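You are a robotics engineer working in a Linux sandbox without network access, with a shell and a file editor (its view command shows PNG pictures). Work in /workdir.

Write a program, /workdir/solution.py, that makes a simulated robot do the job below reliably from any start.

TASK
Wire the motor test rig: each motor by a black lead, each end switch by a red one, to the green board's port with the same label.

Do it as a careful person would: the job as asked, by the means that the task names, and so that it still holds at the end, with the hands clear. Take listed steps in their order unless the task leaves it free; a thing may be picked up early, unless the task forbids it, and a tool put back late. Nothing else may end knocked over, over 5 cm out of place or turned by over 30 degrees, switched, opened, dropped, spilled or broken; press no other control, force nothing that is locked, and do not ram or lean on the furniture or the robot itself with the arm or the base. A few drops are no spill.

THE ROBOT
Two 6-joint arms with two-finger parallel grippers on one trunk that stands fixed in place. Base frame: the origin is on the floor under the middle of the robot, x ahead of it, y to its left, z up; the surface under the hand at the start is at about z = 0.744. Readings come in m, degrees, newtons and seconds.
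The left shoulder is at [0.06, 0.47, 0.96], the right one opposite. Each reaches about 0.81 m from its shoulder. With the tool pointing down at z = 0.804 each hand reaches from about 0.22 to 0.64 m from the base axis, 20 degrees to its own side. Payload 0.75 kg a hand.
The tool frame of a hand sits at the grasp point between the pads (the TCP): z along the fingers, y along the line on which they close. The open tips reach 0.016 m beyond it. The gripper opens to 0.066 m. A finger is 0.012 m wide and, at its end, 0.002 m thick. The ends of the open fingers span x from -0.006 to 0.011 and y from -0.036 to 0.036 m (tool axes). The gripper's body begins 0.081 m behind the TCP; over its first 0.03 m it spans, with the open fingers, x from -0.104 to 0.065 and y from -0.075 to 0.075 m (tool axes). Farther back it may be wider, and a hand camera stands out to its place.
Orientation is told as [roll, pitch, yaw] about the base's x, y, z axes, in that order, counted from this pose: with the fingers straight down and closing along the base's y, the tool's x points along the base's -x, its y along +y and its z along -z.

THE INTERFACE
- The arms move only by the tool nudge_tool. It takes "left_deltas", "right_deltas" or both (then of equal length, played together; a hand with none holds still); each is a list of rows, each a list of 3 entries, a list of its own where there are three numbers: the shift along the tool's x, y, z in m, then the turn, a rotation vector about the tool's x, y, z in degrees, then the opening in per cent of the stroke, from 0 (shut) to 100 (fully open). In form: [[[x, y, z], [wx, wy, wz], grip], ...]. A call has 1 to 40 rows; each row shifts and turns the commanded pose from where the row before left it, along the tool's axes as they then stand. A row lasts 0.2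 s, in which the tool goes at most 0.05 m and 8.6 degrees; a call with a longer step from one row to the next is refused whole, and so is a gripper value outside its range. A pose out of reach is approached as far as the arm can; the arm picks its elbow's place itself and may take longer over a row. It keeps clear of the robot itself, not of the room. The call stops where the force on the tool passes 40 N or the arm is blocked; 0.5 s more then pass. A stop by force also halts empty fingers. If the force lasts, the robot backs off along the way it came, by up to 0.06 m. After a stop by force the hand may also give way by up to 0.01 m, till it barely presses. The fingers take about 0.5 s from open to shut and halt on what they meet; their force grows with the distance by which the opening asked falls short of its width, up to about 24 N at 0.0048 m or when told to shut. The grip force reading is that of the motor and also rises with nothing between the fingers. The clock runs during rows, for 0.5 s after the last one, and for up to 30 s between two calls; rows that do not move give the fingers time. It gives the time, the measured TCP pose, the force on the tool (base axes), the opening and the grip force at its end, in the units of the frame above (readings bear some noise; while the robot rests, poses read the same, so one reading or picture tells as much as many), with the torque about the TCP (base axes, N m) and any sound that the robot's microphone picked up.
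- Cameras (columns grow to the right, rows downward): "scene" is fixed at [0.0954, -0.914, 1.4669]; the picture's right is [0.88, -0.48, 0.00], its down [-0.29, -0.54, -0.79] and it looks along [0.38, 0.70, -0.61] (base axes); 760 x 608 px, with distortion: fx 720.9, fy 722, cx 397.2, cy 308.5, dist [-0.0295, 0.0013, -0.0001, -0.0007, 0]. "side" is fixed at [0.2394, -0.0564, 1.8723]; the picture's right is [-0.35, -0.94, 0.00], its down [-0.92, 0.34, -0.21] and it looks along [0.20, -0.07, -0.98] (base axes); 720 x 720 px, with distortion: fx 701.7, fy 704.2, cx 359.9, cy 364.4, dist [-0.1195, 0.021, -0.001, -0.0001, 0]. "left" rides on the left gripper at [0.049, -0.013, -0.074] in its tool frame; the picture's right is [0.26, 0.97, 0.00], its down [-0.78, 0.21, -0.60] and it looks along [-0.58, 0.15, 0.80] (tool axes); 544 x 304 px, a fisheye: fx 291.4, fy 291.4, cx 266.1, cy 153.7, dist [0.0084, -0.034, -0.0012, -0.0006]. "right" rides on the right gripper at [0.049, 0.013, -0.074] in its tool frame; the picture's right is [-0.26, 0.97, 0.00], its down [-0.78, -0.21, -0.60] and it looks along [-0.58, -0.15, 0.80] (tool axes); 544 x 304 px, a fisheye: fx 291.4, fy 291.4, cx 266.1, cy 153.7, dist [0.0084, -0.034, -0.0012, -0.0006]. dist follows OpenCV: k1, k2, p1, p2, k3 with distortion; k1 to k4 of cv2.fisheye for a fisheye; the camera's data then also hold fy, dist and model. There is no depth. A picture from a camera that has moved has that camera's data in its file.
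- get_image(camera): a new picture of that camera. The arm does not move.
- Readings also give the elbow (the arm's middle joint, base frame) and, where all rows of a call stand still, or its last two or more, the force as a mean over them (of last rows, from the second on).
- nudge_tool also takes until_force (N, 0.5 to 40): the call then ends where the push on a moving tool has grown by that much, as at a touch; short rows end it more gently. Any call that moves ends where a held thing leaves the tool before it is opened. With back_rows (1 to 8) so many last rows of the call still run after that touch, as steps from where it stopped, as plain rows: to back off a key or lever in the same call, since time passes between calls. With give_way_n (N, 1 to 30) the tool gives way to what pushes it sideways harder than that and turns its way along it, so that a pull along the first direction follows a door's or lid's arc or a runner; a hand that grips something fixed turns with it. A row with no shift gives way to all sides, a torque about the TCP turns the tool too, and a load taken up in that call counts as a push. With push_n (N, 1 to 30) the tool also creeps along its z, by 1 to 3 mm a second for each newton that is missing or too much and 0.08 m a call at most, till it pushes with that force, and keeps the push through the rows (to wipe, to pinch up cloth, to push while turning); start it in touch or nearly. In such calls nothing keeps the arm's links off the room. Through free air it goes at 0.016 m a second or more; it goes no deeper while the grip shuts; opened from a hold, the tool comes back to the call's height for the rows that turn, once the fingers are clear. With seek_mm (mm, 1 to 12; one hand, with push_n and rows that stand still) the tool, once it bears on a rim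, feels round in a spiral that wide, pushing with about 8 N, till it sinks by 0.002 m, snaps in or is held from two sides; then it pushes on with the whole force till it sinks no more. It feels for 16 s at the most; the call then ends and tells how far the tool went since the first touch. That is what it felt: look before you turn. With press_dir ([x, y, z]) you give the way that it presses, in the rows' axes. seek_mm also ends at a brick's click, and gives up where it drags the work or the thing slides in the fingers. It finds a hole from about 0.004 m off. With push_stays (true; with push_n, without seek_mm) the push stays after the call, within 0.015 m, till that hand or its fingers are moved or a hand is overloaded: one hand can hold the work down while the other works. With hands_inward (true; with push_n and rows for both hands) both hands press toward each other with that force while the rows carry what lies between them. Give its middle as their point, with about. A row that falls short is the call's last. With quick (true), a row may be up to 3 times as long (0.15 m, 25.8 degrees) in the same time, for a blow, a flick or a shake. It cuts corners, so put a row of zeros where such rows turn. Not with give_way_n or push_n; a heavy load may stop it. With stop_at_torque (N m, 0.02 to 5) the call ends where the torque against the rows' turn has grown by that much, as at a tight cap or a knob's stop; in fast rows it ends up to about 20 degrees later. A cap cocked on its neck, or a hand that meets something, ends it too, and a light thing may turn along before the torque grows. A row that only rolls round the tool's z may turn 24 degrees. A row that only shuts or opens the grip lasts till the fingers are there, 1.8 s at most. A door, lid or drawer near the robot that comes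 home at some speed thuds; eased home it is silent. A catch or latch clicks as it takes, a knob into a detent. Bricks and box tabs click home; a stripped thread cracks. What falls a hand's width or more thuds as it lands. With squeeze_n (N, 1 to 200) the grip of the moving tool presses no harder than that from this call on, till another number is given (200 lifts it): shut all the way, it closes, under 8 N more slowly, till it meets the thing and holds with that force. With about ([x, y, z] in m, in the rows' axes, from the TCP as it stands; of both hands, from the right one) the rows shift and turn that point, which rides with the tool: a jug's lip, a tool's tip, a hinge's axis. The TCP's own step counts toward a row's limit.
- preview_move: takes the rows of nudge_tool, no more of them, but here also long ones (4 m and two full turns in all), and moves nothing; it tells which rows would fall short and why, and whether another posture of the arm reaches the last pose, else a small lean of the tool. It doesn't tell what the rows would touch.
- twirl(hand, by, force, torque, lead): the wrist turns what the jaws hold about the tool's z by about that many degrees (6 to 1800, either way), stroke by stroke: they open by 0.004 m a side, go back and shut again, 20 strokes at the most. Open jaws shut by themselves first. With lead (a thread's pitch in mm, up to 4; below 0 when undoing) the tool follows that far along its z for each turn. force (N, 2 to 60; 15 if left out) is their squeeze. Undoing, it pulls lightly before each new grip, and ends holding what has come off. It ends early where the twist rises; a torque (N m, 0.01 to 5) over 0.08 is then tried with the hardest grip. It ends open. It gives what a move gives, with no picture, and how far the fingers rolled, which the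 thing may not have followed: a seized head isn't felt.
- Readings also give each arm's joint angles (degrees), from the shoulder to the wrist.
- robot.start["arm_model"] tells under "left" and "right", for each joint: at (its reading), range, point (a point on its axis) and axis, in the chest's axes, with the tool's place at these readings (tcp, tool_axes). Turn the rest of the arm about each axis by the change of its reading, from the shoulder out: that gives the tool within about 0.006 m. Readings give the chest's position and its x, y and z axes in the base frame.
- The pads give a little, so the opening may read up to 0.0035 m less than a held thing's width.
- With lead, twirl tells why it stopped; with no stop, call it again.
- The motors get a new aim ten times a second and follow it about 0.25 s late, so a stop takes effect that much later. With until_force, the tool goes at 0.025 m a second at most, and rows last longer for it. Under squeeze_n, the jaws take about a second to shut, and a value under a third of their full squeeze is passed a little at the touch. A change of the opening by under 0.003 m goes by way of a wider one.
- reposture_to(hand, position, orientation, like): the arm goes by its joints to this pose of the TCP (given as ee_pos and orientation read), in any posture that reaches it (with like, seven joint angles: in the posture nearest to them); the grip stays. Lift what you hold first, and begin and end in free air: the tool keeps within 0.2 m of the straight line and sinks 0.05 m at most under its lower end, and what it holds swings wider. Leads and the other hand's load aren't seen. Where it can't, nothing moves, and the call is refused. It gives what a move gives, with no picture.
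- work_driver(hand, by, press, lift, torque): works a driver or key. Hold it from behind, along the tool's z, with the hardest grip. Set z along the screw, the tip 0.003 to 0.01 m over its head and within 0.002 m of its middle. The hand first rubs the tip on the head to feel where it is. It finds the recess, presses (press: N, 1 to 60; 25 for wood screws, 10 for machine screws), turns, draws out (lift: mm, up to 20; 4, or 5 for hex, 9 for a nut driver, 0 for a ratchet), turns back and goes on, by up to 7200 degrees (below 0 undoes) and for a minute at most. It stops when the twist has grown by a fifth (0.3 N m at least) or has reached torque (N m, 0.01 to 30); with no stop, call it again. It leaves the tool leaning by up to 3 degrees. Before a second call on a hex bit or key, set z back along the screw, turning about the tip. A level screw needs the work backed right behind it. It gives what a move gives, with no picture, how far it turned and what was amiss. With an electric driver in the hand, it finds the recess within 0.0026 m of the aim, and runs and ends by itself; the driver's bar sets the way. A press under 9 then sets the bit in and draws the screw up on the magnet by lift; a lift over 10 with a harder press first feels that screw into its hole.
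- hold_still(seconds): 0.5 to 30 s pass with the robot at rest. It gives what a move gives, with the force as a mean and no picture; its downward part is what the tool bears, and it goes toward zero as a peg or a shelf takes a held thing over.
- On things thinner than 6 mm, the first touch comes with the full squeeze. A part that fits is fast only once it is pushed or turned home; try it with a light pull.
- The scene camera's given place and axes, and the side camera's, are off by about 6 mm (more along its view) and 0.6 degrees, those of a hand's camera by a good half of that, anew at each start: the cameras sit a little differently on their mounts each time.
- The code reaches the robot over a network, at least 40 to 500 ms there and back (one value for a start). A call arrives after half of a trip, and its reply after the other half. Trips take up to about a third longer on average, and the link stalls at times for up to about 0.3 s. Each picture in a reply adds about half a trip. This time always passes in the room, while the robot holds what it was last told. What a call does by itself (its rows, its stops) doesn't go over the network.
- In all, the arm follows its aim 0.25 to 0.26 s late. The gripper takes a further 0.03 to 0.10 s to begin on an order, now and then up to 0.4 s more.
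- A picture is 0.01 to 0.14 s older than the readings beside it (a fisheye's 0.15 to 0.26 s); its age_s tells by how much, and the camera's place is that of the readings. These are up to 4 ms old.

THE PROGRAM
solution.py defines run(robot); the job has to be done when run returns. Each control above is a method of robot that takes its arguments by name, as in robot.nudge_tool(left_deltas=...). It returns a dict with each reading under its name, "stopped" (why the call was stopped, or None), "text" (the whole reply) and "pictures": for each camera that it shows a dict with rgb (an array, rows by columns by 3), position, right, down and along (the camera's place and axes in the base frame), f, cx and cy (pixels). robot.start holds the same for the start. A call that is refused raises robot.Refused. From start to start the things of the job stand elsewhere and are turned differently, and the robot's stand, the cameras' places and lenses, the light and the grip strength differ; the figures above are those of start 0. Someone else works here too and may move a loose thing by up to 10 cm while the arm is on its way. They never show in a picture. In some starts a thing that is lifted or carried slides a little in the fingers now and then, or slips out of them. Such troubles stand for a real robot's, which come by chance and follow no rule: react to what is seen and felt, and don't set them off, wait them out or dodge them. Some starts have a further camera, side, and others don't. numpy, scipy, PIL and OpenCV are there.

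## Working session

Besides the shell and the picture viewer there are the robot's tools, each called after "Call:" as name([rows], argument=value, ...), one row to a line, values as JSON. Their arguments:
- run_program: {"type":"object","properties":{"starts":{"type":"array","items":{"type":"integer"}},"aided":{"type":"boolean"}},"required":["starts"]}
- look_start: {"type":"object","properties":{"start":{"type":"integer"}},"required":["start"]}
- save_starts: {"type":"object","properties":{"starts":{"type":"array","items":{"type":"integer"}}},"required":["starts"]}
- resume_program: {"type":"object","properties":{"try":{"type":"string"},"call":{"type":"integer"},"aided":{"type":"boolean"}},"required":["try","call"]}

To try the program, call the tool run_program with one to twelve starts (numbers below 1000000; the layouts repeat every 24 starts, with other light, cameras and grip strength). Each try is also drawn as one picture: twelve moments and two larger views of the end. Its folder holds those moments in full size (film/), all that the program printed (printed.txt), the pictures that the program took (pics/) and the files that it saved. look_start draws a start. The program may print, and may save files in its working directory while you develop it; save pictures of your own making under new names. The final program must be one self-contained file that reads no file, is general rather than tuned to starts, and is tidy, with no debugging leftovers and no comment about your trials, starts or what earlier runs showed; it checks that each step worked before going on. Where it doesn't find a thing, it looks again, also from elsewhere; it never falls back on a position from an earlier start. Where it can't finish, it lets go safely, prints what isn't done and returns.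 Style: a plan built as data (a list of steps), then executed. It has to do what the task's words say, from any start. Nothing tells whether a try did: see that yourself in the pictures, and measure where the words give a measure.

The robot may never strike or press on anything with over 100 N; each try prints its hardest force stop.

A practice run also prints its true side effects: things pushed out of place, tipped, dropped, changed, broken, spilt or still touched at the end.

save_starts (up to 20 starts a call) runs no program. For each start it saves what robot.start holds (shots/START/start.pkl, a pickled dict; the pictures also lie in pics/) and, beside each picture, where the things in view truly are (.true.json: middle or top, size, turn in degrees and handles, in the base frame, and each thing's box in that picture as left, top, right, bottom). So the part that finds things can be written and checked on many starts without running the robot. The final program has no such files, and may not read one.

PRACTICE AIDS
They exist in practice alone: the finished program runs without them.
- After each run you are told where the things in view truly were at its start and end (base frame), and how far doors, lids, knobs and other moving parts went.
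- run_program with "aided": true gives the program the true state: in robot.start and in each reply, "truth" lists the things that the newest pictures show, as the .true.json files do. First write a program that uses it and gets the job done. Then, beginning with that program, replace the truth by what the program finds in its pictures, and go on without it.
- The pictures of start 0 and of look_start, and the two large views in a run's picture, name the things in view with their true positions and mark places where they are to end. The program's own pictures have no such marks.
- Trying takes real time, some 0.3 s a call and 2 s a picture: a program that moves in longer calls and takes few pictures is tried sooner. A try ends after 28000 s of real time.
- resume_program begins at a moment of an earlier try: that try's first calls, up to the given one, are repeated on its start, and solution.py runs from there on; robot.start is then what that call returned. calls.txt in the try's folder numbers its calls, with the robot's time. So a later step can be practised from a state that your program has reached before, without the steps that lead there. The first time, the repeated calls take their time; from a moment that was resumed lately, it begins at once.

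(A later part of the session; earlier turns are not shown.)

```bash
cd /workdir; awk '/#451 set_upright/{f=1} /#499 set_upright|swing_round/{if(f)exit} f' runs/031_start38/log.txt | cut -c1-170 | sed 's/ q \[.*//' | head -64; grep -B8 -A28 "#906 set_upright" runs/031_start25/log.txt | cut -c1-170 | sed 's/ q \[.*//'
```

```text
> #451 set_upright(flat,36) 
    #452 nud r 9  [0.3257, -0.0974, 0.8034] [2.2, -35.4, -2.0] F [-1.3, -2.6, 0.5] op 0.0159
     err [-1.5 -0.5  1. ] goal [ 12.8 -19.5  48. ]
    #453 nud r 4  [0.3415, -0.0961, 0.8012] [2.6, -35.3, -2.2] F [-1.9, -2.4, 0.9] op 0.0159
     err [-0.8  0.9  0.7] goal [ 27.8 -19.5  46. ]
    #454 look r 151 0.67 s1 [-0.   0.  -0.7] pinch [ 26.8 -18.   48. ] TRUE d[-1.9  5.1  0.9] yaw -90.0 tilt 63 mine tilt 57
    #455 nud r 3  [0.338, -0.0961, 0.797] [2.3, -35.3, -1.7] F [0.4, 1.9, 0.9] op 0.0159
     err [-1.6  0.9  0.6] goal [ 25.  -19.5  42. ]
    #456 nud r 5  [0.3385, -0.0956, 0.7864] [2.6, -35.3, -2.3] F [-1.0, -1.4, 0.3] op 0.0159
    #457 nud r 3  [0.3394, -0.0947, 0.7868] [3.0, -35.6, -2.5] F [0.1, -0.9, 0.9] op 0.0159
    #458 nud r 3  [0.3383, -0.0964, 0.7845] [2.5, -35.2, -2.5] F [-0.6, -1.0, 0.6] op 0.0159
     err [-1.2  0.6 -0.9] goal [ 25.  -19.5  31. ]
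    #459 nud r 2 {'squeeze_n': 3} [0.338, -0.098, 0.7839] [2.0, -35.2, -2.5] F [-0.3, -2.4, 0.9] op 0.0168
    #460 nud r 6  [0.3287, -0.0955, 0.7901] [2.5, -35.7, -2.3] F [1.7, 2.0, -1.8] op 0.0168
     err [0.2 1.5 2.8] goal [ 14.2 -19.5  33. ]
    #461 nud r 5  [0.3223, -0.0965, 0.7938] [2.2, -35.7, -2.5] F [0.8, 2.6, -1.5] op 0.0168
     err [-0.3  0.4  1.8] goal [  8.3 -19.5  37.7]
    #462 nud r 4  [0.3163, -0.0961, 0.7953] [2.0, -35.5, -2.2] F [0.4, 2.2, -2.2] op 0.0168
     err [-0.4  0.8  1.3] goal [  2.4 -19.6  39.7]
    #463 nud r 3 {'squeeze_n': 200} [0.3157, -0.0969, 0.7951] [1.8, -35.3, -2.0] F [0.2, 2.3, -1.3] op 0.0159
    #464 nud r 5  [0.3158, -0.0963, 0.8089] [1.9, -35.4, -2.1] F [-0.7, 0.4, -1.7] op 0.0159
     err [-1.2  0.5  1.8] goal [  2.6 -19.6  52.7]
   upright b34
    #465 nud r 8  [0.2418, -0.0994, 0.8974] [1.1, -35.3, -1.7] F [1.0, 1.1, -1.2] op 0.0159
    #466 look r 331 0.75 s0 [-0.   0.  -0.3] pinch [-72.7 -22.7 144.1] TRUE d[-10.7   3.6   3.1] yaw -90.0 tilt 63 mine tilt 2
   held#466 b92 pinch[ -1.4 -16. ] sc 0.71  (guess b34 [  0.7 -12.1])
    #467 nud r 4  [0.2623, -0.0925, 0.8372] [4.2, -35.3, -2.9] F [-0.8, 0.7, 1.5] op 0.0159
> #467 set_upright(flat,36) 
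    #468 nud r 9  [0.3261, -0.0975, 0.803] [3.1, -35.7, -2.5] F [-1.1, -2.1, 2.5] op 0.0159
     err [-1.4 -0.3  0.5] goal [ 13.2 -19.6  48.1]
    #469 nud r 4  [0.3424, -0.0969, 0.8015] [3.3, -35.3, -2.7] F [-1.1, -1.9, 0.6] op 0.0159
     err [-0.3  0.3  0.9] goal [ 28.2 -19.6  46.1]
    #470 look r 149 0.67 s1 [-0.1  0.1 -0.6] pinch [ 27.9 -18.9  48.2] TRUE d[-1.3  4.8  1.7] yaw -90.0 tilt 63 mine tilt 57
    #471 nud r 3  [0.3389, -0.0969, 0.7963] [3.2, -35.3, -2.7] F [1.0, 1.5, 0.8] op 0.0159
     err [-1.1  0.3 -0.3] goal [ 25.5 -19.6  42.1]
    #472 nud r 5  [0.3381, -0.0974, 0.7856] [3.1, -35.1, -2.5] F [-0.4, -0.1, 1.5] op 0.0159
    #473 nud r 3  [0.3395, -0.0959, 0.7865] [3.6, -35.5, -2.7] F [-0.5, -0.4, 1.3] op 0.0159
    #474 nud r 3  [0.3398, -0.097, 0.7853] [3.2, -35.6, -2.6] F [0.2, 0.0, 1.3] op 0.0159
     err [-0.   0.3 -0.1] goal [ 25.5 -19.6  31.1]
    #475 nud r 2 {'squeeze_n': 3} [0.3391, -0.0987, 0.7843] [2.7, -35.4, -2.6] F [0.4, -0.7, 1.3] op 0.0168
    #476 nud r 6  [0.3283, -0.0974, 0.7892] [3.0, -35.6, -2.8] F [0.3, 1.8, -2.5] op 0.0168
     err [-0.6 -0.2  1.7] goal [ 14.6 -19.6  33.2]
    #477 nud r 5  [0.3223, -0.0975, 0.7938] [2.4, -35.4, -1.8] F [1.0, 2.4, -1.7] op 0.0168
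     err [-0.1 -0.4  1. ] goal [  8.  -19.6  38.4]
    #478 nud r 4  [0.3163, -0.0967, 0.7965] [2.8, -35.5, -2.0] F [0.6, 1.8, -1.1] op 0.0168
     err [-0.3  0.5  2. ] goal [  2.3 -19.7  40.2]
    #479 nud r 3 {'squeeze_n': 200} [0.3155, -0.0972, 0.7969] [2.5, -35.6, -2.0] F [1.0, 3.2, -1.3] op 0.0158
    #480 nud r 5  [0.3152, -0.0965, 0.8094] [2.4, -35.4, -1.8] F [-1.1, 0.4, -1.6] op 0.0158
     err [-1.4  0.5  1.9] goal [  2.3 -19.7  53.1]
   upright b32
    #481 nud r 8  [0.2416, -0.1, 0.8987] [1.2, -35.3, -1.4] F [0.5, -0.7, -1.7] op 0.0158
    #482 look r 337 0.77 s1 [ 0.2  0.2 -0.4] pinch [-72.9 -23.3 145.1] TRUE d[-10.6   3.9   3.5] yaw -90.0 tilt 62 mine tilt 3
   held#482 b95 pinch[ -1.7 -16. ] sc 0.72  (guess b32 [  0.5 -12.4])
    #483 nud r 4  [0.2624, -0.0937, 0.8353] [3.7, -35.4, -3.2] F [-0.7, 0.0, 1.1] op 0.0158
> #483 set_upright(flat,36) 
    #484 nud r 9  [0.328, -0.0971, 0.8028] [2.9, -35.3, -3.1] F [-2.3, -2.7, 1.0] op 0.0158
     err [-0.3  0.2  1.6] goal [ 13.9 -19.9  46.8]
    #485 nud r 4  [0.3429, -0.0967, 0.7998] [2.7, -35.4, -2.8] F [-2.1, -1.2, 1.0] op 0.0158
     err [-0.5  0.6  0.6] goal [ 28.9 -19.9  44.8]
    #486 look r 148 0.67 s1 [-0.1 -0.  -0.6] pinch [ 28.3 -19.   46.4] TRUE d[-1.5  4.7  0.8] yaw -90.0 tilt 62 mine tilt 59
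    #487 nud r 3  [0.3392, -0.0974, 0.7956] [2.4, -35.5, -2.7] F [0.5, 0.1, 1.0] op 0.0158
     err [-1.4 -0.1  0.4] goal [ 26.1 -19.9  40.8]
    #488 nud r 5  [0.3392, -0.0967, 0.785] [2.5, -35.4, -2.7] F [-1.3, -2.3, 1.3] op 0.0158
    #489 nud r 3  [0.3407, -0.0969, 0.7851] [2.7, -35.7, -3.0] F [-0.8, 0.1, 0.5] op 0.0158
    #902 nud r 3 {'squeeze_n': 200} [0.3563, -0.5131, 0.8374] [-3.2, -23.4, 5.3] F [3.3, 0.1, -1.6] op 0.016
    #903 nud r 5  [0.355, -0.512, 0.8471] [-3.2, -23.2, 5.4] F [-0.9, -1.1, -2.8] op 0.016
     err [-1.2  0.  -1.5] goal [ -14.8 -285.    90. ]
   upright b13
    #904 nud r 4  [0.3245, -0.5129, 0.8856] [-3.2, -22.4, 5.3] F [-0.3, -0.2, -3.0] op 0.016
    #905 look r 150 0.71 s0 [-0.4  0.  -0.2] pinch [ -45.8 -282.8  127.4] TRUE d[ 8.6  1.4 -2.3] yaw -89.0 tilt 9 mine tilt 9
   held#905 b54 pinch[  6.4 -15.6] sc 0.67  (guess b13 [  5.3 -14. ])
    #906 nud r 1  [0.3402, -0.5121, 0.873] [-5.0, -23.1, 6.4] F [-1.2, 0.7, -0.7] op 0.016
> #906 set_upright(flat,22) 
    #907 nud r 5  [0.3607, -0.5087, 0.8544] [-4.6, -23.1, 6.6] F [-2.3, 0.3, -0.4] op 0.016
     err [-0.7  1.9 -0.3] goal [ -10.3 -284.7   95.6]
    #908 nud r 4  [0.3759, -0.5099, 0.852] [-4.7, -23.2, 6.7] F [-3.7, -0.3, 0.3] op 0.016
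     err [-0.6  0.2 -0.7] goal [   4.7 -284.7   93.6]
    #909 look r 72 0.87 s1 [-0.4  0.  -0.5] pinch [   3.9 -284.3   93.6] TRUE d[15.   2.8  2.2] yaw -89.0 tilt 9 mine tilt 32
    #910 nud r 3  [0.3744, -0.5106, 0.8486] [-5.1, -23.2, 7.0] F [0.1, 0.4, 1.5] op 0.016
     err [-0.3 -0.9 -0.2] goal [   2.8 -284.7   89.6]
    #911 nud r 5  [0.3748, -0.5092, 0.8375] [-4.8, -23.6, 6.9] F [0.2, 0.5, 1.2] op 0.016
     err [ 0.2  0.1 -0.2] goal [   2.8 -284.7   78.6]
    #912 nud r 2 {'squeeze_n': 3} [0.3747, -0.5091, 0.837] [-4.7, -23.7, 7.1] F [-0.5, -1.6, 1.8] op 0.0167
    #913 nud r 7  [0.3622, -0.5089, 0.8375] [-4.7, -23.5, 6.7] F [2.8, 0.2, -1.9] op 0.0167
     err [ 0.8  0.7 -0.6] goal [ -10.4 -284.7   79. ]
    #914 nud r 5  [0.3562, -0.5083, 0.8389] [-4.8, -23.8, 6.4] F [3.0, -0.5, -1.1] op 0.0167
     err [1.9 1.2 0.8] goal [ -17.4 -284.7   78.9]
    #915 nud r 3 {'squeeze_n': 200} [0.3562, -0.508, 0.8389] [-5.0, -23.8, 6.3] F [3.3, -0.8, -0.2] op 0.0157
    #916 nud r 5  [0.3562, -0.5097, 0.8495] [-5.2, -23.2, 5.8] F [-0.7, -0.5, -3.4] op 0.0157
     err [-1.   0.  -0.9] goal [ -15.  -284.7   91. ]
   upright b20
    #917 nud r 4  [0.3248, -0.5099, 0.8877] [-5.5, -22.5, 6.1] F [0.0, -0.3, -2.3] op 0.0157
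    #918 look r 148 0.70 s1 [-0.7 -0.  -0.2] pinch [ -46.6 -281.7  128.5] TRUE d[ 7.7  1.6 -0.4] yaw -89.0 tilt 11 mine tilt 1
   held#918 b56 pinch[  6.  -15.1] sc 0.66  (guess b20 [  8.2 -14.2])
    #919 nud r 2  [0.3415, -0.5123, 0.8718] [-5.5, -22.7, 6.4] F [-2.0, 0.2, -0.1] op 0.0157
> #919 set_upright(flat,22) 
    #920 nud r 5  [0.3617, -0.5101, 0.8529] [-5.2, -23.2, 6.5] F [-1.5, -0.1, -0.4] op 0.0157
     err [-0.7 -0.1 -1.1] goal [  -9.5 -284.7   94.7]
    #921 nud r 4  [0.3772, -0.5096, 0.8521] [-5.4, -23.4, 7.0] F [-1.4, 0.1, -0.7] op 0.0157
     err [-0.3 -0.1  0. ] goal [   5.5 -284.7   92.7]
    #922 look r 63 0.85 s1 [-0.4  0.1 -0.4] pinch [   5.2 -284.8   93.3] TRUE d[16.1  2.3  2.8] yaw -89.0 tilt 11 mine tilt 34
```

```bash
cd /workdir; TR=1 python3 stats.py 031_start30 | sed -n '/P9/p'; grep "held#" runs/031_start25/log.txt | sed -n '/#8[89]\|#9[0-4]/p'; grep "held#" runs/031_start30/log.txt | sed -n '/#6[5-9]/p'; python3 - <<'EOF'
import cv2,numpy as np,glob
fs=['031_start25/d891','031_start25/d905','031_start25/d931','031_start30/d670']+[f[5:-4] for f in sorted(glob.glob('runs/031_start30/d68*.jpg'))]
ims=[]
for f in fs:
    im=cv2.imread(f'runs/{f}.jpg')
    if im is None: print('none',f); continue
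    im=im[100:560,300:800].copy(); cv2.putText(im,f,(5,20),0,0.6,(0,255,255),2); ims.append(im)
while len(ims)%3: ims.append(ims[0]*0)
cv2.imwrite('v/a.png',np.vstack([np.hstack(ims[i:i+3]) for i in range(0,len(ims),3)]))
EOF
sed -n 75,179p parts/p2_models.py; cat parts/p4_find.py
```

```text
#627 P9: s644 v8 n2/0 pick B140,-390h-83Gs63t0c0.0 R63 T90/89 65/17/81 T44/45 65/17/70 UP20 T44/44 T2/1 29/15/64 UP20 T2/9 T0/4 110/14/65 LAY112,-141,157,-508 ! the plug can't be set upright
#688 P9: s705 v8 n2/2 pick B165,-528h-106Gs63t0c0.0 R63 T75/74 65/15/81 T43/45 66/15/72 UP20 T43/46 T1/9 19/14/64 T1/0 snap[0,0,-5]
#845 P9: s862 v8 n2/2 pick B38,-258,z15h-164Gs63t0c0.0 R63 T80/74 75/16/84 T50/55 74/16/71 UP20 T50/54 T3/1 22/16/60 T0/0 snap[1,0,-4]
   held#888 b65 pinch[  2.7 -16.4] sc 0.78  (guess b63 [  2.7 -15.6])
   held#891 b62 pinch[  2.7 -16. ] sc 0.68  (guess b65 [  2.7 -16.4])
   held#905 b54 pinch[  6.4 -15.6] sc 0.67  (guess b13 [  5.3 -14. ])
   held#918 b56 pinch[  6.  -15.1] sc 0.66  (guess b20 [  8.2 -14.2])
   held#931 b11 pinch[  5.9 -17.7] sc 0.62  (guess b18 [  8.1 -13.5])
   held#653 b65 pinch[ -3.1 -17.1] sc 0.81  (guess b63 [ -1.5 -14.9])
   held#656 b65 pinch[ -2.6 -16.9] sc 0.70  (guess b65 [ -3.1 -17.1])
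   held#670 b29 pinch[ -1.  -14.8] sc 0.64  (guess b19 [ -0.3 -14.8])
   held#682 b110 pinch[  0.3 -14.2] sc 0.65  (guess b15 [ -0.1 -14.4])
        self.half, self.middle = np.array([self.thick, self.width, BODY]) / 2, np.array([0, 0, -BODY / 2])
        self.body = signs * (self.half - ROUND) + self.middle
        self.nose = np.vstack([np.column_stack([signs[::2, :2] * (self.nose_size / 2 - inset), np.full(4, z)])
                               for inset, z in ((0, 0), (0, NOSE - 0.0015), (0.001, NOSE))])
        self.points = np.vstack([self.body, self.nose])
        self.top = np.array([(self.thick / 2, y, z) for y in np.linspace(-0.4, 0.4, 4) * self.width for z in np.linspace(-0.018, -0.002, 5)])

    def shaded(self, eye):
        """The edges that show of a held plug, which may be lighter or darker than what lies behind it."""
        E = self(eye).copy()
        faint = ~E[:, 9:].any(1) & (E[:, 2] > -ROUND)
        E[E[:, 9] > 0, 9:] = 0
        return E[~faint]

    def __call__(self, eye):
        distance = np.linalg.norm(eye)
        step = 0.08 if distance > 0.2 else 0.025
        return self.edges(*unit(np.round(eye / distance / step)) * math.exp(round(math.log(distance) / (4 * step)) * 4 * step))

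    @functools.cache
    def edges(self, *eye):
        eye = np.array(eye)
        ahead = unit(-eye)
        side = unit(cross(ahead, [0.3, 0.5, 0.8]))
        basis = np.column_stack([side, cross(ahead, side)]) * np.linalg.norm(eye)
        flat = lambda P: (P - eye) @ basis / ((P - eye) @ ahead)[..., None]
        body, nose = [V[cv2.convexHull((1000 * flat(V)).astype(np.float32), returnPoints=False)[:, 0]] for V in (self.body, self.nose)]

        def beyond(part, E):
            rim = flat(part)
            normal = unit((np.roll(rim, -1, 0) - rim)[:, ::-1] * [1, -1])
            normal *= np.sign(np.sum(normal * (rim - rim.mean(0)), 1))[:, None]
            return E[np.sum((flat(E[:, :3])[:, None] - rim) * normal, 2).max(1) > 0.0004 + ROUND]

        out = []
        for own, other in ((body, nose), (nose, body)):
            lengths = np.linalg.norm(flat(own) - flat(np.roll(own, -1, 0)), axis=1)
            for a, b, length in zip(own, np.roll(own, -1, 0), lengths):
                if length > 0.0013:
                    outward = unit(cross(b - a, a - eye))
                    outward *= np.sign(outward @ (a - own.mean(0)))
                    colour, rim = WARM * (max(a[2], b[2]) > -BODY / 2), outward * ROUND * (own is body)
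                    E = edge(a + rim, b + rim, outward, colour, int(length / 0.0012), 0.0)
                    out.append(beyond(other, E) if own is nose or eye[2] > 0 else E)
        facing = np.sign(eye - self.middle) * (np.abs(eye - self.middle) - self.half > 0.14 * np.linalg.norm(eye))
        for i, j, k in ((0, 1, 2), (0, 2, 1), (1, 2, 0)):
            if facing[i] and facing[j]:
                along = np.eye(3)[k] * self.half[k]
                corner = self.middle + (self.half - 0.3 * ROUND) * facing * (1 - np.eye(3)[k])
                out.append(edge(corner - along, corner + along, np.eye(3)[i], np.zeros(3), int(self.half[k] / 0.0007), 0.08))
        root, near = np.array([0, 0, -BODY]), unit(eye * [1, 1, 0])
        for s in (1, -1):
            side = s * cross(near, UP)
            E = edge(root + side * LEAD_RADIUS, root + side * LEAD_RADIUS - 0.005 * UP, side, DARKER, 5)
            out.append(E if eye[2] < -BODY else beyond(body, E))
        if eye[2] < -BODY:
            out.append(edge(*(root + LEAD_RADIUS * (0.95 * near + s * 0.5 * side) for s in (1, -1)), near, DARKER, 8))
        return np.vstack(out)

SHAPES = {(wide, on_edge): PlugShape(wide, on_edge) for wide in (True, False) for on_edge in (False, True)}


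def lying(heading):
    """Axes of a plug that lies flat with its nose along the heading (radians)."""
    nose = np.array([np.cos(heading), np.sin(heading), 0])
    return np.column_stack([UP, cross(nose, UP), nose])


def seek_plug(view, model, guesses, shifts, covariance, reaches, doubt=lambda guess, shifts: 0):
    """The best fit of a plug, begun from the most promising of these poses, each at its best shift."""
    found, fits, middle = [], [], [0, 0, -BODY / 2]
    for guess in guesses:
        scores = edge_scores(view, model, guess, shifts) - doubt(guess, shifts)
        found.append((-scores.max(), guess, guess.shifted(shifts[scores.argmax()])))
    for _, guess, pose in sorted(found, key=lambda entry: entry[0])[:3]:
        fit = Fit([view], model, pose, covariance, reaches, pose(middle))
        fits.append((doubt(guess, fit.pose(middle) - guess(middle)) - fit.score, fit))
    return cheapest(fits)[1]


def plug_in_hand(view, shape, guesses, likely):
    """Seeks the held plug round some guesses in the tool's frame, favouring those near the likely one."""
    view.blocked = view.rim
    steps = np.arange(-0.006, 0.0061, 0.0006)
    shifts = np.array([(x, 0, z) for x in steps for z in steps]) @ view.tool.R.T
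    nose = view.tool.R @ likely.R[:, 2]
    doubt = lambda guess, shifts: 0.04 * np.sum((shifts / 0.006) ** 2, -1) + 0.001 * min(angle(guess.R[:, 2], nose), 20)
    covariance = spread([0.001, 0.0004, 0.001], [1.5, 4, 1.5], view.tool.R)
    return seek_plug(view, shape.shaded, [view.tool @ guess for guess in guesses], shifts, covariance, (3, 2, 2), doubt)


def plug_at_rest(view, shape, guess, within):
    """Seeks a lying plug round a guess: as it was thought to lie, else rolled over or tilted."""
    shifts, middle = plane_grid(-within, within, -within, within, 0, 0.0009).reshape(-1, 3), guess([0, 0, -0.01])
    other, fits = SHAPES[shape.wide, not shape.on_edge], []
    for model, doubt in ((shape, 0), (other, 0.03)):
        guesses = [guess.turned(about(2, a), middle).shifted((model.thick - shape.thick) / 2 * UP) for a in np.arange(-1, 1.1, 0.5) * within * 1300]
        fits.append((seek_plug(view, model, guesses, shifts, spread([0.0015, 0.002, 0.002], [6, 5, 5], guess.R), (6, 4, 3, 2, 2)), doubt))
        if fits[0][0].score > 0.8:
            break
    if max(fit.score for fit, _ in fits) < 0.65:
        guesses = [guess.turned(guess.R @ about(1, a) @ about(2, b) @ guess.R.T, middle).shifted(0.00015 * max(abs(a), abs(b)) * UP)
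                   for a in (-35, -18, 0, 18, 35) for b in (-25, 0, 25)]
        fits += [(seek_plug(view, model, guesses, shifts, spread(0.003, 10), (8, 6, 4, 3, 2, 2)), 0.04) for model in (shape, other)]
    return max(fits, key=lambda entry: entry[0].score - entry[1])[0]
# ---------------------------------------------------------------- finding things
def plane_grid(x0, x1, y0, y1, z, step):
    x, y = np.meshgrid(np.arange(x0, x1, step), np.arange(y0, y1, step), indexing="ij")
    return np.stack([x, y, np.full_like(x, z)], -1)


def locate_rig(views):
    """Seeks a wooden plank with a green middle on the table; gives x, y, yaw and a score."""
    step, half = 0.004, np.array([0.2, 0.4])
    grid = plane_grid(-0.05, 0.9, -1.1, 1.1, TABLE_Z + 0.012, step)
    maps, weight = np.zeros(grid.shape[:2] + (2,), np.float32), np.ones(grid.shape[:2], np.float32)
    for view in views:
        u = view.project(grid)
        r, g, b = np.moveaxis(view.sample(u), -1, 0)
        total = r + g + b + 10
        wood = np.clip(((r - b) / total - 0.13) / 0.05, -1, 1)
        green = np.clip(((g - np.maximum(r, b)) / total - 0.05) / 0.04, -1, 1)
        seen = view.shows(u) & ((total > 170) | (green > 0.5))
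        maps += np.stack([wood, green], -1) * seen[..., None]
        weight += seen
    maps /= weight[..., None]
    best = (0, 0, 0, -1)
    for yaw in np.arange(-30, 30.1, 1.5):
        x, y, _ = np.moveaxis(np.abs(plane_grid(-half[0], half[0], -half[1], half[1], 0, step) @ about(2, yaw)), -1, 0)
        within = lambda a, b: ((x < a) & (y < b)).astype(np.float32)
        board, plank = within(0.067, 0.095), within(0.08, 0.33)
        template = np.stack([2 * plank - within(0.11, 0.36) - 2 * board, 2 * board - within(0.09, 0.125)], -1)
        scores = cv2.matchTemplate(maps, template, cv2.TM_CCORR) / np.abs(template).sum()
        i, j = np.unravel_index(scores.argmax(), scores.shape)
        if scores[i, j] > best[3]:
            best = (*(grid[i, j, :2] + half), yaw, scores[i, j])
    return best


def label_hue(views, rig, label):
    """The hue of a label, as a point on the unit circle."""
    x, y, z, a, b = label
    points, total = plane_grid(x - 0.35 * a, x + 0.35 * a, y - 0.42 * b, y + 0.42 * b, z, 0.001).reshape(-1, 3), 0
    for view in views:
        u = view.project(rig(points))
        colours = view.sample(u)[view.shows(u) & unhidden(points + 0.001 * UP, rig.inv(view.pose.p))]
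        total += np.sum(colours @ np.exp(2j * np.pi * np.arange(3) / 3))
    return total / (abs(total) + 1e-9)


def match_labels(views, rig):
    """The pairs of a part's port and the board's port whose labels agree; None where they aren't made out."""
    hues, links = np.array([label_hue(views, rig, label) for label in LABELS]), []
    for wide in (False, True):
        ports = np.flatnonzero(WIDE == wide).tolist()
        board, parts = ports[:len(ports) // 2], ports[len(ports) // 2:]
        order = min(itertools.permutations(board), key=lambda order: np.abs(hues[parts] - hues[list(order)]).sum())
        links += zip(parts, order)
    return links if all(abs(hues[a]) > 0.5 and abs(hues[a] - hues[b]) < 0.4 for a, b in links) else None



def slot_lightness(view, rig, port):
    """How light a port's slot looks beside its rim, about 1 with a plug in it; None where the view doesn't tell."""
    half = 0.0057 if WIDE[port] else 0.0037
    slot = rig(PORTS[port] + plane_grid(-0.002, 0.0021, -half, half, 0, 0.001).reshape(-1, 3))
    rim = rig(PORTS[port] + [(x, y, 0) for x in (-0.0065, 0.0065) for y in np.linspace(-0.006, 0.006, 7)])
    if angle(view.pose.p - slot[0], UP) > 39 or not view.shows(view.project(np.vstack([slot, rim]))).all():
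        return None
    slot, rim = (np.percentile(view.sample(view.project(points)).min(-1), (25, 75)) for points in (slot, rim))
    return slot[1] / rim[1] if rim[0] > 0.7 * rim[1] or slot[1] > 0.8 * rim[1] else None
```

View /workdir/v/a.png

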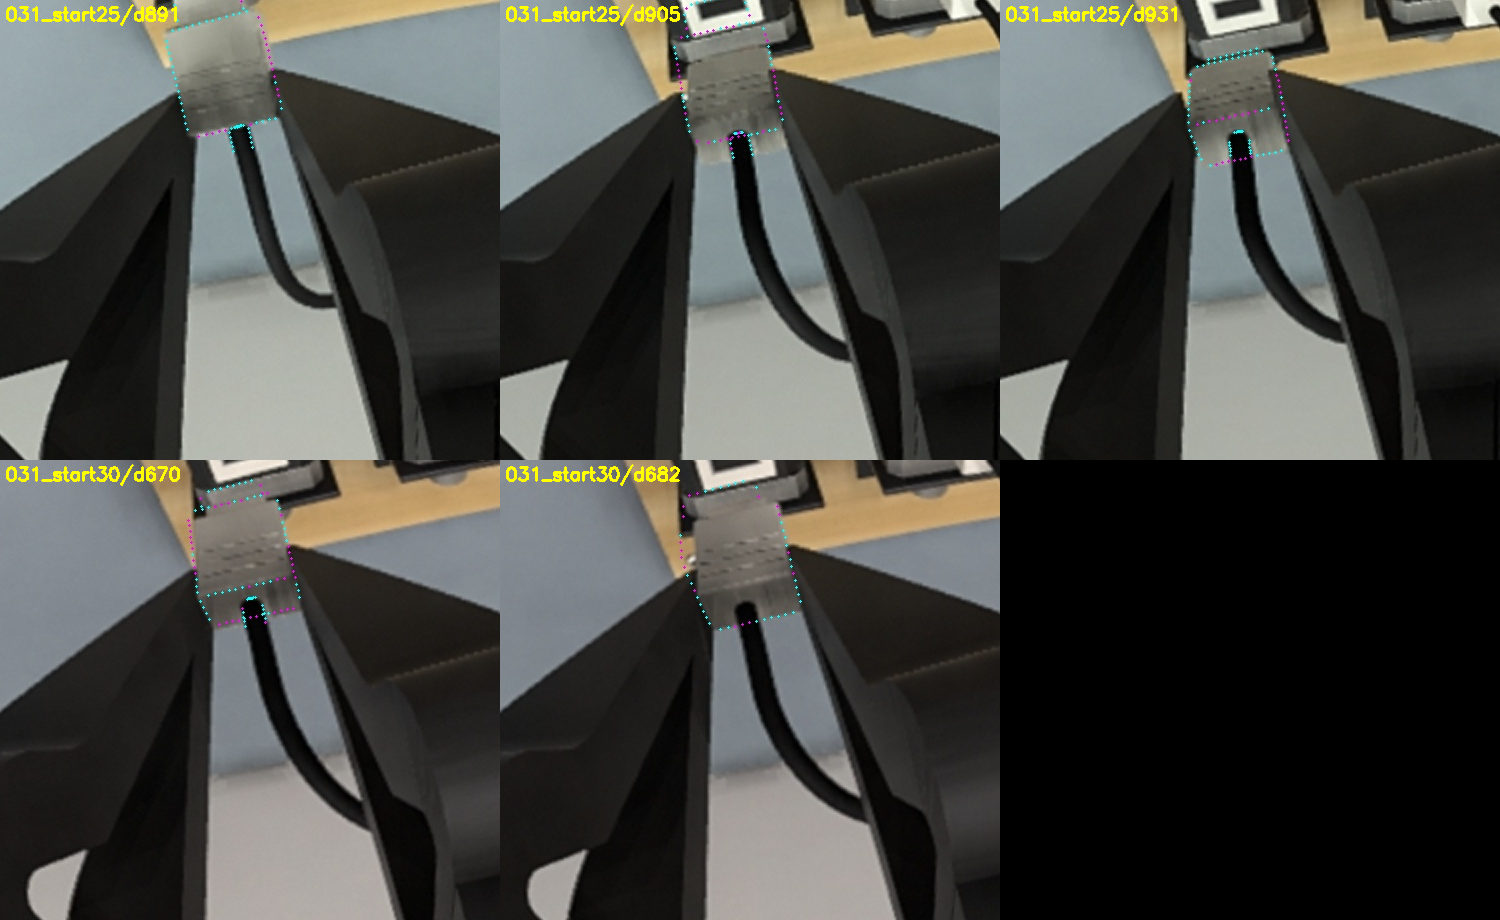

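```bash
cd /workdir; for s in 30 44 40 29 32 35 36 42; do python3 stats.py 031_start$s | awk 'NR==1 || !/snap\[[^]]*\]( CHECK.*)?$/ || /pop|UP.*UP|Be|re[0-9]|!|z[0-9]/' ; done; python3 stats.py 031_start30 | tail -6; grep -c "pop" runs/031*/log.txt | tr '\n' ' '; grep -h "  ! #" runs/031*/log.txt | sed 's/.*nudge_tool//; s/[0-9.]\+/N/g' | sort | uniq -c | sort -rn | head
```

```text
== runs/031_start30/log.txt
#75 P4: s092 v8 n11/10 pick r45,-139,z14h125Gs63t0c0.0 R63 62/17/82 62/16/71 UP38 35/15/63 snap[0,-1,-6]
#627 P9: s644 v8 n2/0 pick B140,-390h-83Gs63t0c0.0 R63 65/17/81 65/17/70 UP20 29/15/64 UP20 110/14/65 LAY112,-141,157,-508 ! the plug can't be set upright
#743 P3: s760 v8 n1/0 pick B111,-51h88Gs63t10c2.3 R68 68/16/77 70/16/71 UP34 34/16/64 SHORT -23/16/66 SWING POP#813 ! the plug can't be set upright CHECK[0,1,2,4,5,6,7,8,10,11]
#845 P9: s862 v8 n2/2 pick B38,-258,z15h-164Gs63t0c0.0 R63 75/16/84 74/16/71 UP20 22/16/60 snap[1,0,-4]
#901 P3: s918 v8 n1/0 pick B145,-88h100Gs63t0c0.0 R63 62/16/83 63/16/72 UP34 33/15/63 snap[0,0,-5] SHORT CHECK[0,1,2,3,4,5,6,7,8,9,10,11]
== runs/031_start44/log.txt
#22 P5: s039 v8 n12/12 ov0.70 TOP pick B92,483h89Gm90t0c0.0 L90 LAY135,450,157,81
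#436 P8: s453 v8 n6/6 pick B231,-414h-88Gs63t0c0.0 R62 63/16/79 60/16/67 UP38 26/15/59 snap
#680 P9: s697 v8 n2/2 pick B277,-335h-88Gm57t48c3.2 R57 LAY257,-22,201,-388
== runs/031_start40/log.txt
#79 P4: s111 v15 n10/8 pick r98,-247h-99Gm90t0c0.0 R90 LAY201,-30,267,-364
#185 P11: s202 v8 n10/8 pick r170,-121h-56Gs81t0c1.3 ! the fingers hold no plug
#426 P2: s443 v8 n7/6 pick B156,6h-79Gs63t0c0.9 R68 73/16/83 67/15/67 UP38 50/14/68 UP38 32/14/65 snap[1,0,-5]
#623 P6: s640 v8 n4/4 pick B271,1h-92Gm57t-35c2.6 R-123 LAY237,67,179,-298
#654 P6: s671 v8 n4/4 pick B254,38h75Gs63t0c0.9 R63 104/20/75 LAY175,-312,179,58 ! the port is out of the arm's reach
== runs/031_start29/log.txt
#522 P6: s539 v8 n4/4 pick B190,451h92Gs88t0c1.8 L88 93/15/74 93/16/59 UP38 81/14/67 UP38 42/12/68 snap[0,-1,-6]
== runs/031_start32/log.txt
#339 P2: s356 v8 n7/6 pick B139,-0h-83Gs63t0c0.9 L63 105/20/73 SWING ! the port is out of the arm's reach
#498 P1: s515 v8 n5/4 pick B182,-25h69Gs63t0c0.0 R63 63/16/82 63/16/75 UP34 50/15/71 UP34 35/15/69 snap[0,0,-6]
== runs/031_start35/log.txt
#351 P2: s368 v8 n7/6 pick B163,22h-85Gs63t0c0.0 L63 78/20/78 82/19/74 UP32 28/18/67 snap[0,-1,-5] SHORT
#651 P0: s668 v8 n3/2 pick B187,90h-65Gs63t0c0.0 L63 65/16/78 67/16/70 UP34 32/13/62 snap[0,-1,-5] SHORT
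#725 P9: s742 v8 n2/2 pick B294,-301h-81Gm57t48c3.2 R70 LAY239,10,201,-358
== runs/031_start36/log.txt
#30 P5: s047 v8 n12/12 ov0.23 ov-0.13 TOP pick r101,34h94Gm90t0c0.0 R-90 LAY245,-150,201,-487
#472 P1: s489 v8 n5/4 pick B180,-18h67Gs68t0c0.4 R68 69/17/75 71/17/70 UP38 35/15/66 STOP#519:row 7 (right hand): the held thing left  ! the fingers don't hold the plug by its sides
#542 P1: s559 v8 n5/4 pick B-58,53,z22h108Gs74t-10c4.0 R63 106/21/72 SWING ! the port is out of the arm's reach
== runs/031_start42/log.txt
#591 P0: s608 v8 n3/2 pick B220,129h-50Gm126t48c3.3 R-54 SWING
#677 P9: s694 v8 n2/2 pick B92,-192h-97Gs74t-10c4.0 R81 88/14/77 LAY175,160,135,-208 ! the port is out of the arm's reach
#710 P9: s727 v8 n2/2 pick B134,-216h-96Gs63t0c0.0 R63 62/16/80 65/16/70 UP22 48/14/66 UP22 15/14/64 snap[1,0,-5]
#563 P0: s580 v8 n3/2 pick B233,152h-39Gs63t10c3.2 R63 62/21/71 69/22/74 UP36 26/21/64 snap[1,0,-5]
#627 P9: s644 v8 n2/0 pick B140,-390h-83Gs63t0c0.0 R63 65/17/81 65/17/70 UP20 29/15/64 UP20 110/14/65 LAY112,-141,157,-508 ! the plug can't be set upright
#688 P9: s705 v8 n2/2 pick B165,-528h-106Gs63t0c0.0 R63 65/15/81 66/15/72 UP20 19/14/64 snap[0,0,-5]
#743 P3: s760 v8 n1/0 pick B111,-51h88Gs63t10c2.3 R68 68/16/77 70/16/71 UP34 34/16/64 SHORT -23/16/66 SWING POP#813 ! the plug can't be set upright CHECK[0,1,2,4,5,6,7,8,10,11]
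#845 P9: s862 v8 n2/2 pick B38,-258,z15h-164Gs63t0c0.0 R63 75/16/84 74/16/71 UP20 22/16/60 snap[1,0,-4]
#901 P3: s918 v8 n1/0 pick B145,-88h100Gs63t0c0.0 R63 62/16/83 63/16/72 UP34 33/15/63 snap[0,0,-5] SHORT CHECK[0,1,2,3,4,5,6,7,8,9,10,11]
runs/031_start25/log.txt:0 runs/031_start29/log.txt:0 runs/031_start30/log.txt:1 runs/031_start31/log.txt:0 runs/031_start32/log.txt:0 runs/031_start35/log.txt:0 runs/031_start36/log.txt:0 runs/031_start38/log.txt:0 runs/031_start40/log.txt:0 runs/031_start42/log.txt:0 runs/031_start44/log.txt:0 runs/031_start46/log.txt:0      40  heard=snap stopped=row N (right hand): sankhe measured one [N, N, -N]
     29  heard=snap stopped=row N (right hand): sankhe measured one [-N, -N, -N]
     19  heard=snap stopped=row N (right hand): sankhe measured one [N, -N, -N]
     17  heard=snap stopped=row N (right hand): sankhe measured one [-N, N, -N]
     14  heard=snap stopped=row N (left hand): sankhe measured one [-N, N, -N]
      9  heard=snap stopped=row N (left hand): sankhe measured one [N, N, -N]
      6  heard=snap stopped=row N (left hand): sankhe measured one [N, -N, -N]
      6  heard=snap stopped=row N (left hand): sankhe measured one [-N, -N, -N]
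      1  heard=snap stopped=None
      1  heard=pop stopped=None
```

```bash
cd /workdir; show(){ awk "/#$2 /{f=1} /#$3 /{if(f)exit} f" runs/031_start$1/log.txt | cut -c1-200 | sed 's/ t [0-9.]*$//'; }; show 30 789 815; echo; show 36 515 524
```

```text
    #789 nud r 7  [0.2745, -0.2296, 0.8132] [2.6, -33.8, 0.5] F [-0.8, -1.8, 1.5] op 0.016 q [-73.2, 30.5, 130.4]
     err [-0.8 -0.6 -0.1] goal [-33.8 -59.8  60.2]
    #790 look r 288 0.65 s2 [ 0.2  0.1 -0.6] pinch [-34.4 -59.4  61.1] TRUE d[ 2.7 -0.4  1.6] yaw 91.0 tilt 1 mine tilt 0
    #791 nud r 4  [0.2745, -0.2307, 0.8087] [1.9, -33.7, 0.8] F [-0.4, -1.2, 0.6] op 0.016 q [-74.1, 30.5, 131.4]
    #792 nud r 3  [0.2763, -0.2276, 0.8088] [2.7, -34.1, 0.3] F [-0.1, -1.3, 1.4] op 0.016 q [-75.3, 30.4, 132.8]
     err [1.3 1.6 2.2] goal [-33.8 -59.8  53.7]
    #793 nud r 3  [0.2751, -0.2298, 0.8132] [2.2, -33.7, 0.3] F [0.6, -0.4, -2.6] op 0.016 q [-72.1, 30.9, 129.6]
     err [-0.5 -1.  -0.2] goal [-33.8 -59.8  60.2]
    #794 look r 271 0.62 s2 [-0.7 -0.6 -0.6] pinch [-33.4 -59.7  61. ] TRUE d[ 2.5 -0.4  1.7] yaw 90.0 tilt 1 mine tilt 0
    #795 nud r 3  [0.2742, -0.2295, 0.8106] [2.2, -33.7, 0.9] F [0.3, 0.6, 0.7] op 0.016 q [-73.6, 30.4, 130.7]
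    #796 nud r 4  [0.275, -0.2294, 0.8062] [2.3, -33.8, 0.5] F [-0.2, -2.2, 0.9] op 0.016 q [-75.3, 30.3, 133.0]
     err [-0.1 -0.2 -0.4] goal [-33.8 -59.8  53.7]
    #797 nud r 6  [0.2756, -0.2292, 0.802] [2.6, -33.8, 0.2] F [1.9, 0.1, 1.3] op 0.016 q [-77.3, 29.9, 135.2]
     err [0.8 0.2 3.1] goal [-33.8 -59.8  46.2]
    #798 nud r 3  [0.2751, -0.2286, 0.8172] [2.7, -33.7, 0.2] F [0.3, -1.1, -1.9] op 0.016 q [-71.3, 30.7, 128.3]
     err [-0.5  0.3  3.7] goal [-33.8 -59.8  60.2]
    #799 look r 269 0.62 s0 [-0.2  0.2 -0.4] pinch [-33.6 -58.9  64.6] TRUE d[ 2.4 -1.   1.9] yaw 90.0 tilt 1 mine tilt 0
    #800 nud r 4  [0.2739, -0.2298, 0.8115] [2.0, -33.5, 1.1] F [0.3, 1.1, 0.9] op 0.016 q [-72.8, 30.3, 129.7]
    #801 nud r 4  [0.2743, -0.2306, 0.8067] [1.8, -33.5, 0.8] F [0.0, 0.0, 1.1] op 0.016 q [-74.2, 30.3, 131.6]
     err [-1.  -1.6 -0. ] goal [-33.8 -59.8  53.7]
    #802 nud r 3  [0.275, -0.2298, 0.8146] [2.4, -33.8, 0.0] F [0.8, -0.5, -1.9] op 0.016 q [-71.9, 30.9, 129.4]
     err [-0.5 -0.9  1.2] goal [-33.8 -59.8  60.2]
    #803 look r 265 0.61 s1 [-0.4 -0.  -0.5] pinch [-33.6 -60.3  62.5] TRUE d[ 2.5 -0.3  1.1] yaw 90.0 tilt 1 mine tilt 0
    #804 nud r 4  [0.2748, -0.2288, 0.8117] [2.5, -33.7, 0.4] F [-0.6, 0.9, 0.2] op 0.016 q [-73.2, 30.4, 130.6]
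    #805 nud r 4  [0.2753, -0.2287, 0.8077] [2.6, -33.8, 0.3] F [-0.5, -1.1, 1.2] op 0.016 q [-74.9, 30.3, 132.6]
     err [0.2 0.5 1.1] goal [-33.8 -59.8  53.7]
    #806 nud r 7  [0.2751, -0.2288, 0.8015] [2.6, -33.8, 0.1] F [0.0, -0.5, 1.0] op 0.016 q [-77.2, 30.0, 135.4]
     err [0.3 0.6 2.6] goal [-33.8 -59.8  46.2]
  TEXT ["right hand out of reach, approached as far as the arm can: row 1, 2, 3, 4, 5 (row 1: the arm would meet the robot's body; short by 0.0 m and 0.0 degrees)"]
    #807 nud r 5 {'push_n': 14, 'seek_mm': 3} [0.2749, -0.2292, 0.801] [2.5, -33.8, 0.2] F [0.7, -0.1, 2.9] op 0.016 q [-77.3, 30.0, 135.5]
< press_home False
    #808 nud r 5  [0.2726, -0.2335, 0.8248] [1.3, -33.2, 0.8] F [0.1, -0.6, -2.1] op 0.016 q [-66.2, 32.0, 122.7]
    #809 rep r 0  [0.2726, -0.2327, 0.8252] [1.7, -33.1, 0.5] F [-0.4, 1.0, -0.8] op 0.016 q [-66.4, 31.8, 123.0]
    #810 nud r 6  [0.2388, -0.2314, 0.903] [1.8, -34.4, 0.2] F [0.5, -0.4, -1.7] op 0.016 q [-46.9, 46.8, 105.7]
    #811 look r 294 0.70 s0 [-0.1 -0.1 -0.3] pinch [-73.6 -62.8 148. ] TRUE d[ 3.4 -1.   1.5] yaw 90.0 tilt 2 mine tilt 1
   held#811 b-23 pinch[  5.6 -16.3] sc 0.66  (guess b34 [  3.8 -16.3])
    #812 nud r 18  [0.2721, -0.232, 0.8982] [0.5, -12.3, 0.2] F [-1.4, -1.1, 0.0] op 0.016 q [-12.9, 48.6, 62.0]
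< #812 plug_in TROUBLE the plug can't be set upright
> #812 swing_round(3) 
  ! #813 nudge_tool heard=pop stopped=None
    #813 nud r 30  [0.4543, -0.251, 0.7938] [0.6, -48.4, 99.9] F [-2.3, -0.1, 1.7] op 0.016 q [59.6, 60.0, -131.4]
    #814 nud r 5  [0.4553, -0.2538, 0.7649] [1.1, -49.1, 99.6] F [-7.7, -4.0, 13.3] op 0.016 q [61.4, 59.4, -135.0]

    #515 nud r 5  [0.3798, -0.2378, 0.8105] [-2.0, -35.7, -4.9] F [-0.2, 1.1, -2.1] op 0.016 q [-68.5, 32.5, 115.5]
     err [0.6 0.8 1.5] goal [ 2.  20.2 55.3]
   upright b35
    #516 nud r 8  [0.3, -0.2392, 0.8945] [-3.2, -33.6, -3.3] F [0.6, -0.4, -1.8] op 0.016 q [-46.3, 46.6, 98.8]
    #517 look r 318 0.74 s1 [-0.   0.5  0.3] pinch [-73.3  15.4 145.9] TRUE d[-7.9  0.7 -0.7] yaw 90.0 tilt 4 mine tilt 2
   held#517 b35 pinch[ -0.2 -15.2] sc 0.66  (guess b35 [  1.  -14.7])
    #518 nud r 3  [0.3078, -0.2352, 0.8413] [0.8, -35.8, -5.8] F [-0.6, 0.9, 0.7] op 0.016 q [-62.6, 37.0, 119.5]
> #518 press_home(flat,34.9) 
  ! #519 nudge_tool heard=None stopped=row 7 (right hand): the held thing left the tool; the commanded pose i
    #519 nud r 7  [0.3488, -0.238, 0.8133] [0.7, -32.7, -5.9] F [-0.4, 0.0, -0.3] op 0.0003 q [-64.8, 30.2, 115.5]
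     err [0.1 0.6 0.1] goal [-29.8  19.9  59.1]
    #520 look r 301 0.73 s1 [-0.1  0.5 -0.2] pinch [-29.7  19.1  59.9] TRUE d[-19.8  21.2 -21.7] yaw 56.0 tilt 40 mine tilt 0
    #521 nud r 3  [0.3517, -0.2359, 0.8144] [0.9, -33.3, -5.8] F [-0.8, -2.1, 1.3] op 0.0003 q [-65.8, 30.4, 116.1]
    #522 nud r 5  [0.3504, -0.2353, 0.8105] [1.1, -33.4, -5.8] F [0.4, 1.0, 0.9] op 0.0003 q [-67.5, 30.0, 118.2]
     err [1.1 3.7 3.6] goal [-29.8  19.9  52.6]
    #523 nud r 3  [0.3498, -0.2373, 0.8177] [1.2, -33.3, -5.9] F [0.5, 1.4, -1.8] op 0.0003 q [-65.5, 30.3, 115.9]
     err [1.1 1.5 4.7] goal [-29.8  19.9  59.1]
```

```bash
cd /workdir; for s in 40 32 36; do grep -B9 "held#.* b10[456] " runs/031_start$s/log.txt | cut -c1-170 | sed 's/ q \[.*//' | tail -8; echo; done; grep -B2 -A1 "TEXT" runs/031_start35/log.txt | cut -c1-260 | head -12
```

```text
     err [ 0.7 -0.6  1.5] goal [251.7  34.2   3.1]
    #678 nud r 4  [0.5774, -0.2139, 0.7585] [-4.3, 30.3, -121.1] F [-2.6, -1.6, 2.4] op 0.0162
    #679 nud r 5  [0.5739, -0.2154, 0.7847] [-5.4, 28.9, -121.5] F [0.4, 0.1, -1.4] op 0.0162
   grasp right swing63 tw-10 roll0 op 0.0162
< pick True
> #679 plug_in(6) 
    #680 look r 61 0.94 s5 [0.1 0.7 0.5] pinch [247.8  29.3  29.6] TRUE d[-3.7  1.9  1.6] yaw -21.0 tilt 89 mine tilt 90
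   held#680 b104 pinch[  3.  -19.6] sc 0.75  (guess b63 [ -0.2 -15.7])

     err [1.  0.8 0.3] goal [136.6   4.8   2.6]
    #365 nud l 4  [0.4636, 0.0324, 0.7605] [-1.1, 26.8, 101.8] F [-1.8, 0.3, 0.1] op 0.0159
    #366 nud l 5  [0.4611, 0.035, 0.7875] [-0.3, 25.7, 101.9] F [1.8, -1.1, -1.5] op 0.0159
   grasp left swing63 tw0 roll-1 op 0.0159
< pick True
> #366 plug_in(2) 
    #367 look l None pinch [135.3   6.1  30.2] TRUE d[ 6.3 -9.3  2.5] yaw 15.0 tilt 84 mine tilt 86
   held#367 b105 pinch[  7.  -20.1] sc 0.73  (guess b63 [ -0.8 -12.9])

     err [-0.4 -0.7  0.4] goal [-55.5  48.7  23. ]
    #566 nud r 4  [0.3274, -0.2014, 0.7805] [7.0, 26.0, -91.4] F [0.3, 0.6, 2.0] op 0.0158
    #567 nud r 5  [0.3214, -0.2047, 0.8152] [5.9, 24.9, -91.7] F [0.3, -0.7, -1.5] op 0.0159
   grasp right swing63 tw-20 roll9 op 0.0159
< pick True
> #567 plug_in(1) 
    #568 look r 164 0.75 s1 [-0.1  0.5  0.1] pinch [-58.9  43.3  58.3] TRUE d[-7.8  7.4  3.3] yaw 5.0 tilt 89 mine tilt 86
   held#568 b106 pinch[  6.5 -20.7] sc 0.72  (guess b63 [  1.1 -15.3])

     err [-0.1  0.1  2.6] goal [-34.  -20.   47.9]
  ! #425 nudge_tool heard=snap stopped=row 5 (left hand): sankhe measured one [0.0005, -0.0013, -0.0048]
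  TEXT ["left hand out of reach, approached as far as the arm can: row 5 (row 5: the arm would meet the robot's body; short by 0.0 m and 0.0 degrees)"]
    #425 nud l 5 {'push_n': 14, 'seek_mm': 3} [0.2766, -0.0109, 0.8002] [-2.2, -28.9, 0.3] F [-1.0, 2.3, -0.2] op 0.0158 q [-36.0, 51.2, 97.5] t 758.5
--
     err [-0.7  0.   2.7] goal [-28.9  60.2  43.3]
  ! #721 nudge_tool heard=snap stopped=row 5 (left hand): sankhe measured one [-0.0005, -0.0006, -0.005]
  TEXT ["left hand out of reach, approached as far as the arm can: row 5 (row 5: the arm would meet the robot's body; short by 0.0 m and 0.0 degrees)"]
    #721 nud l 5 {'push_n': 14, 'seek_mm': 3} [0.2772, 0.0703, 0.795] [-2.8, -31.8, 0.4] F [1.7, 0.4, -0.8] op 0.0157 q [-48.8, 40.9, 111.0] t 1239.0
```

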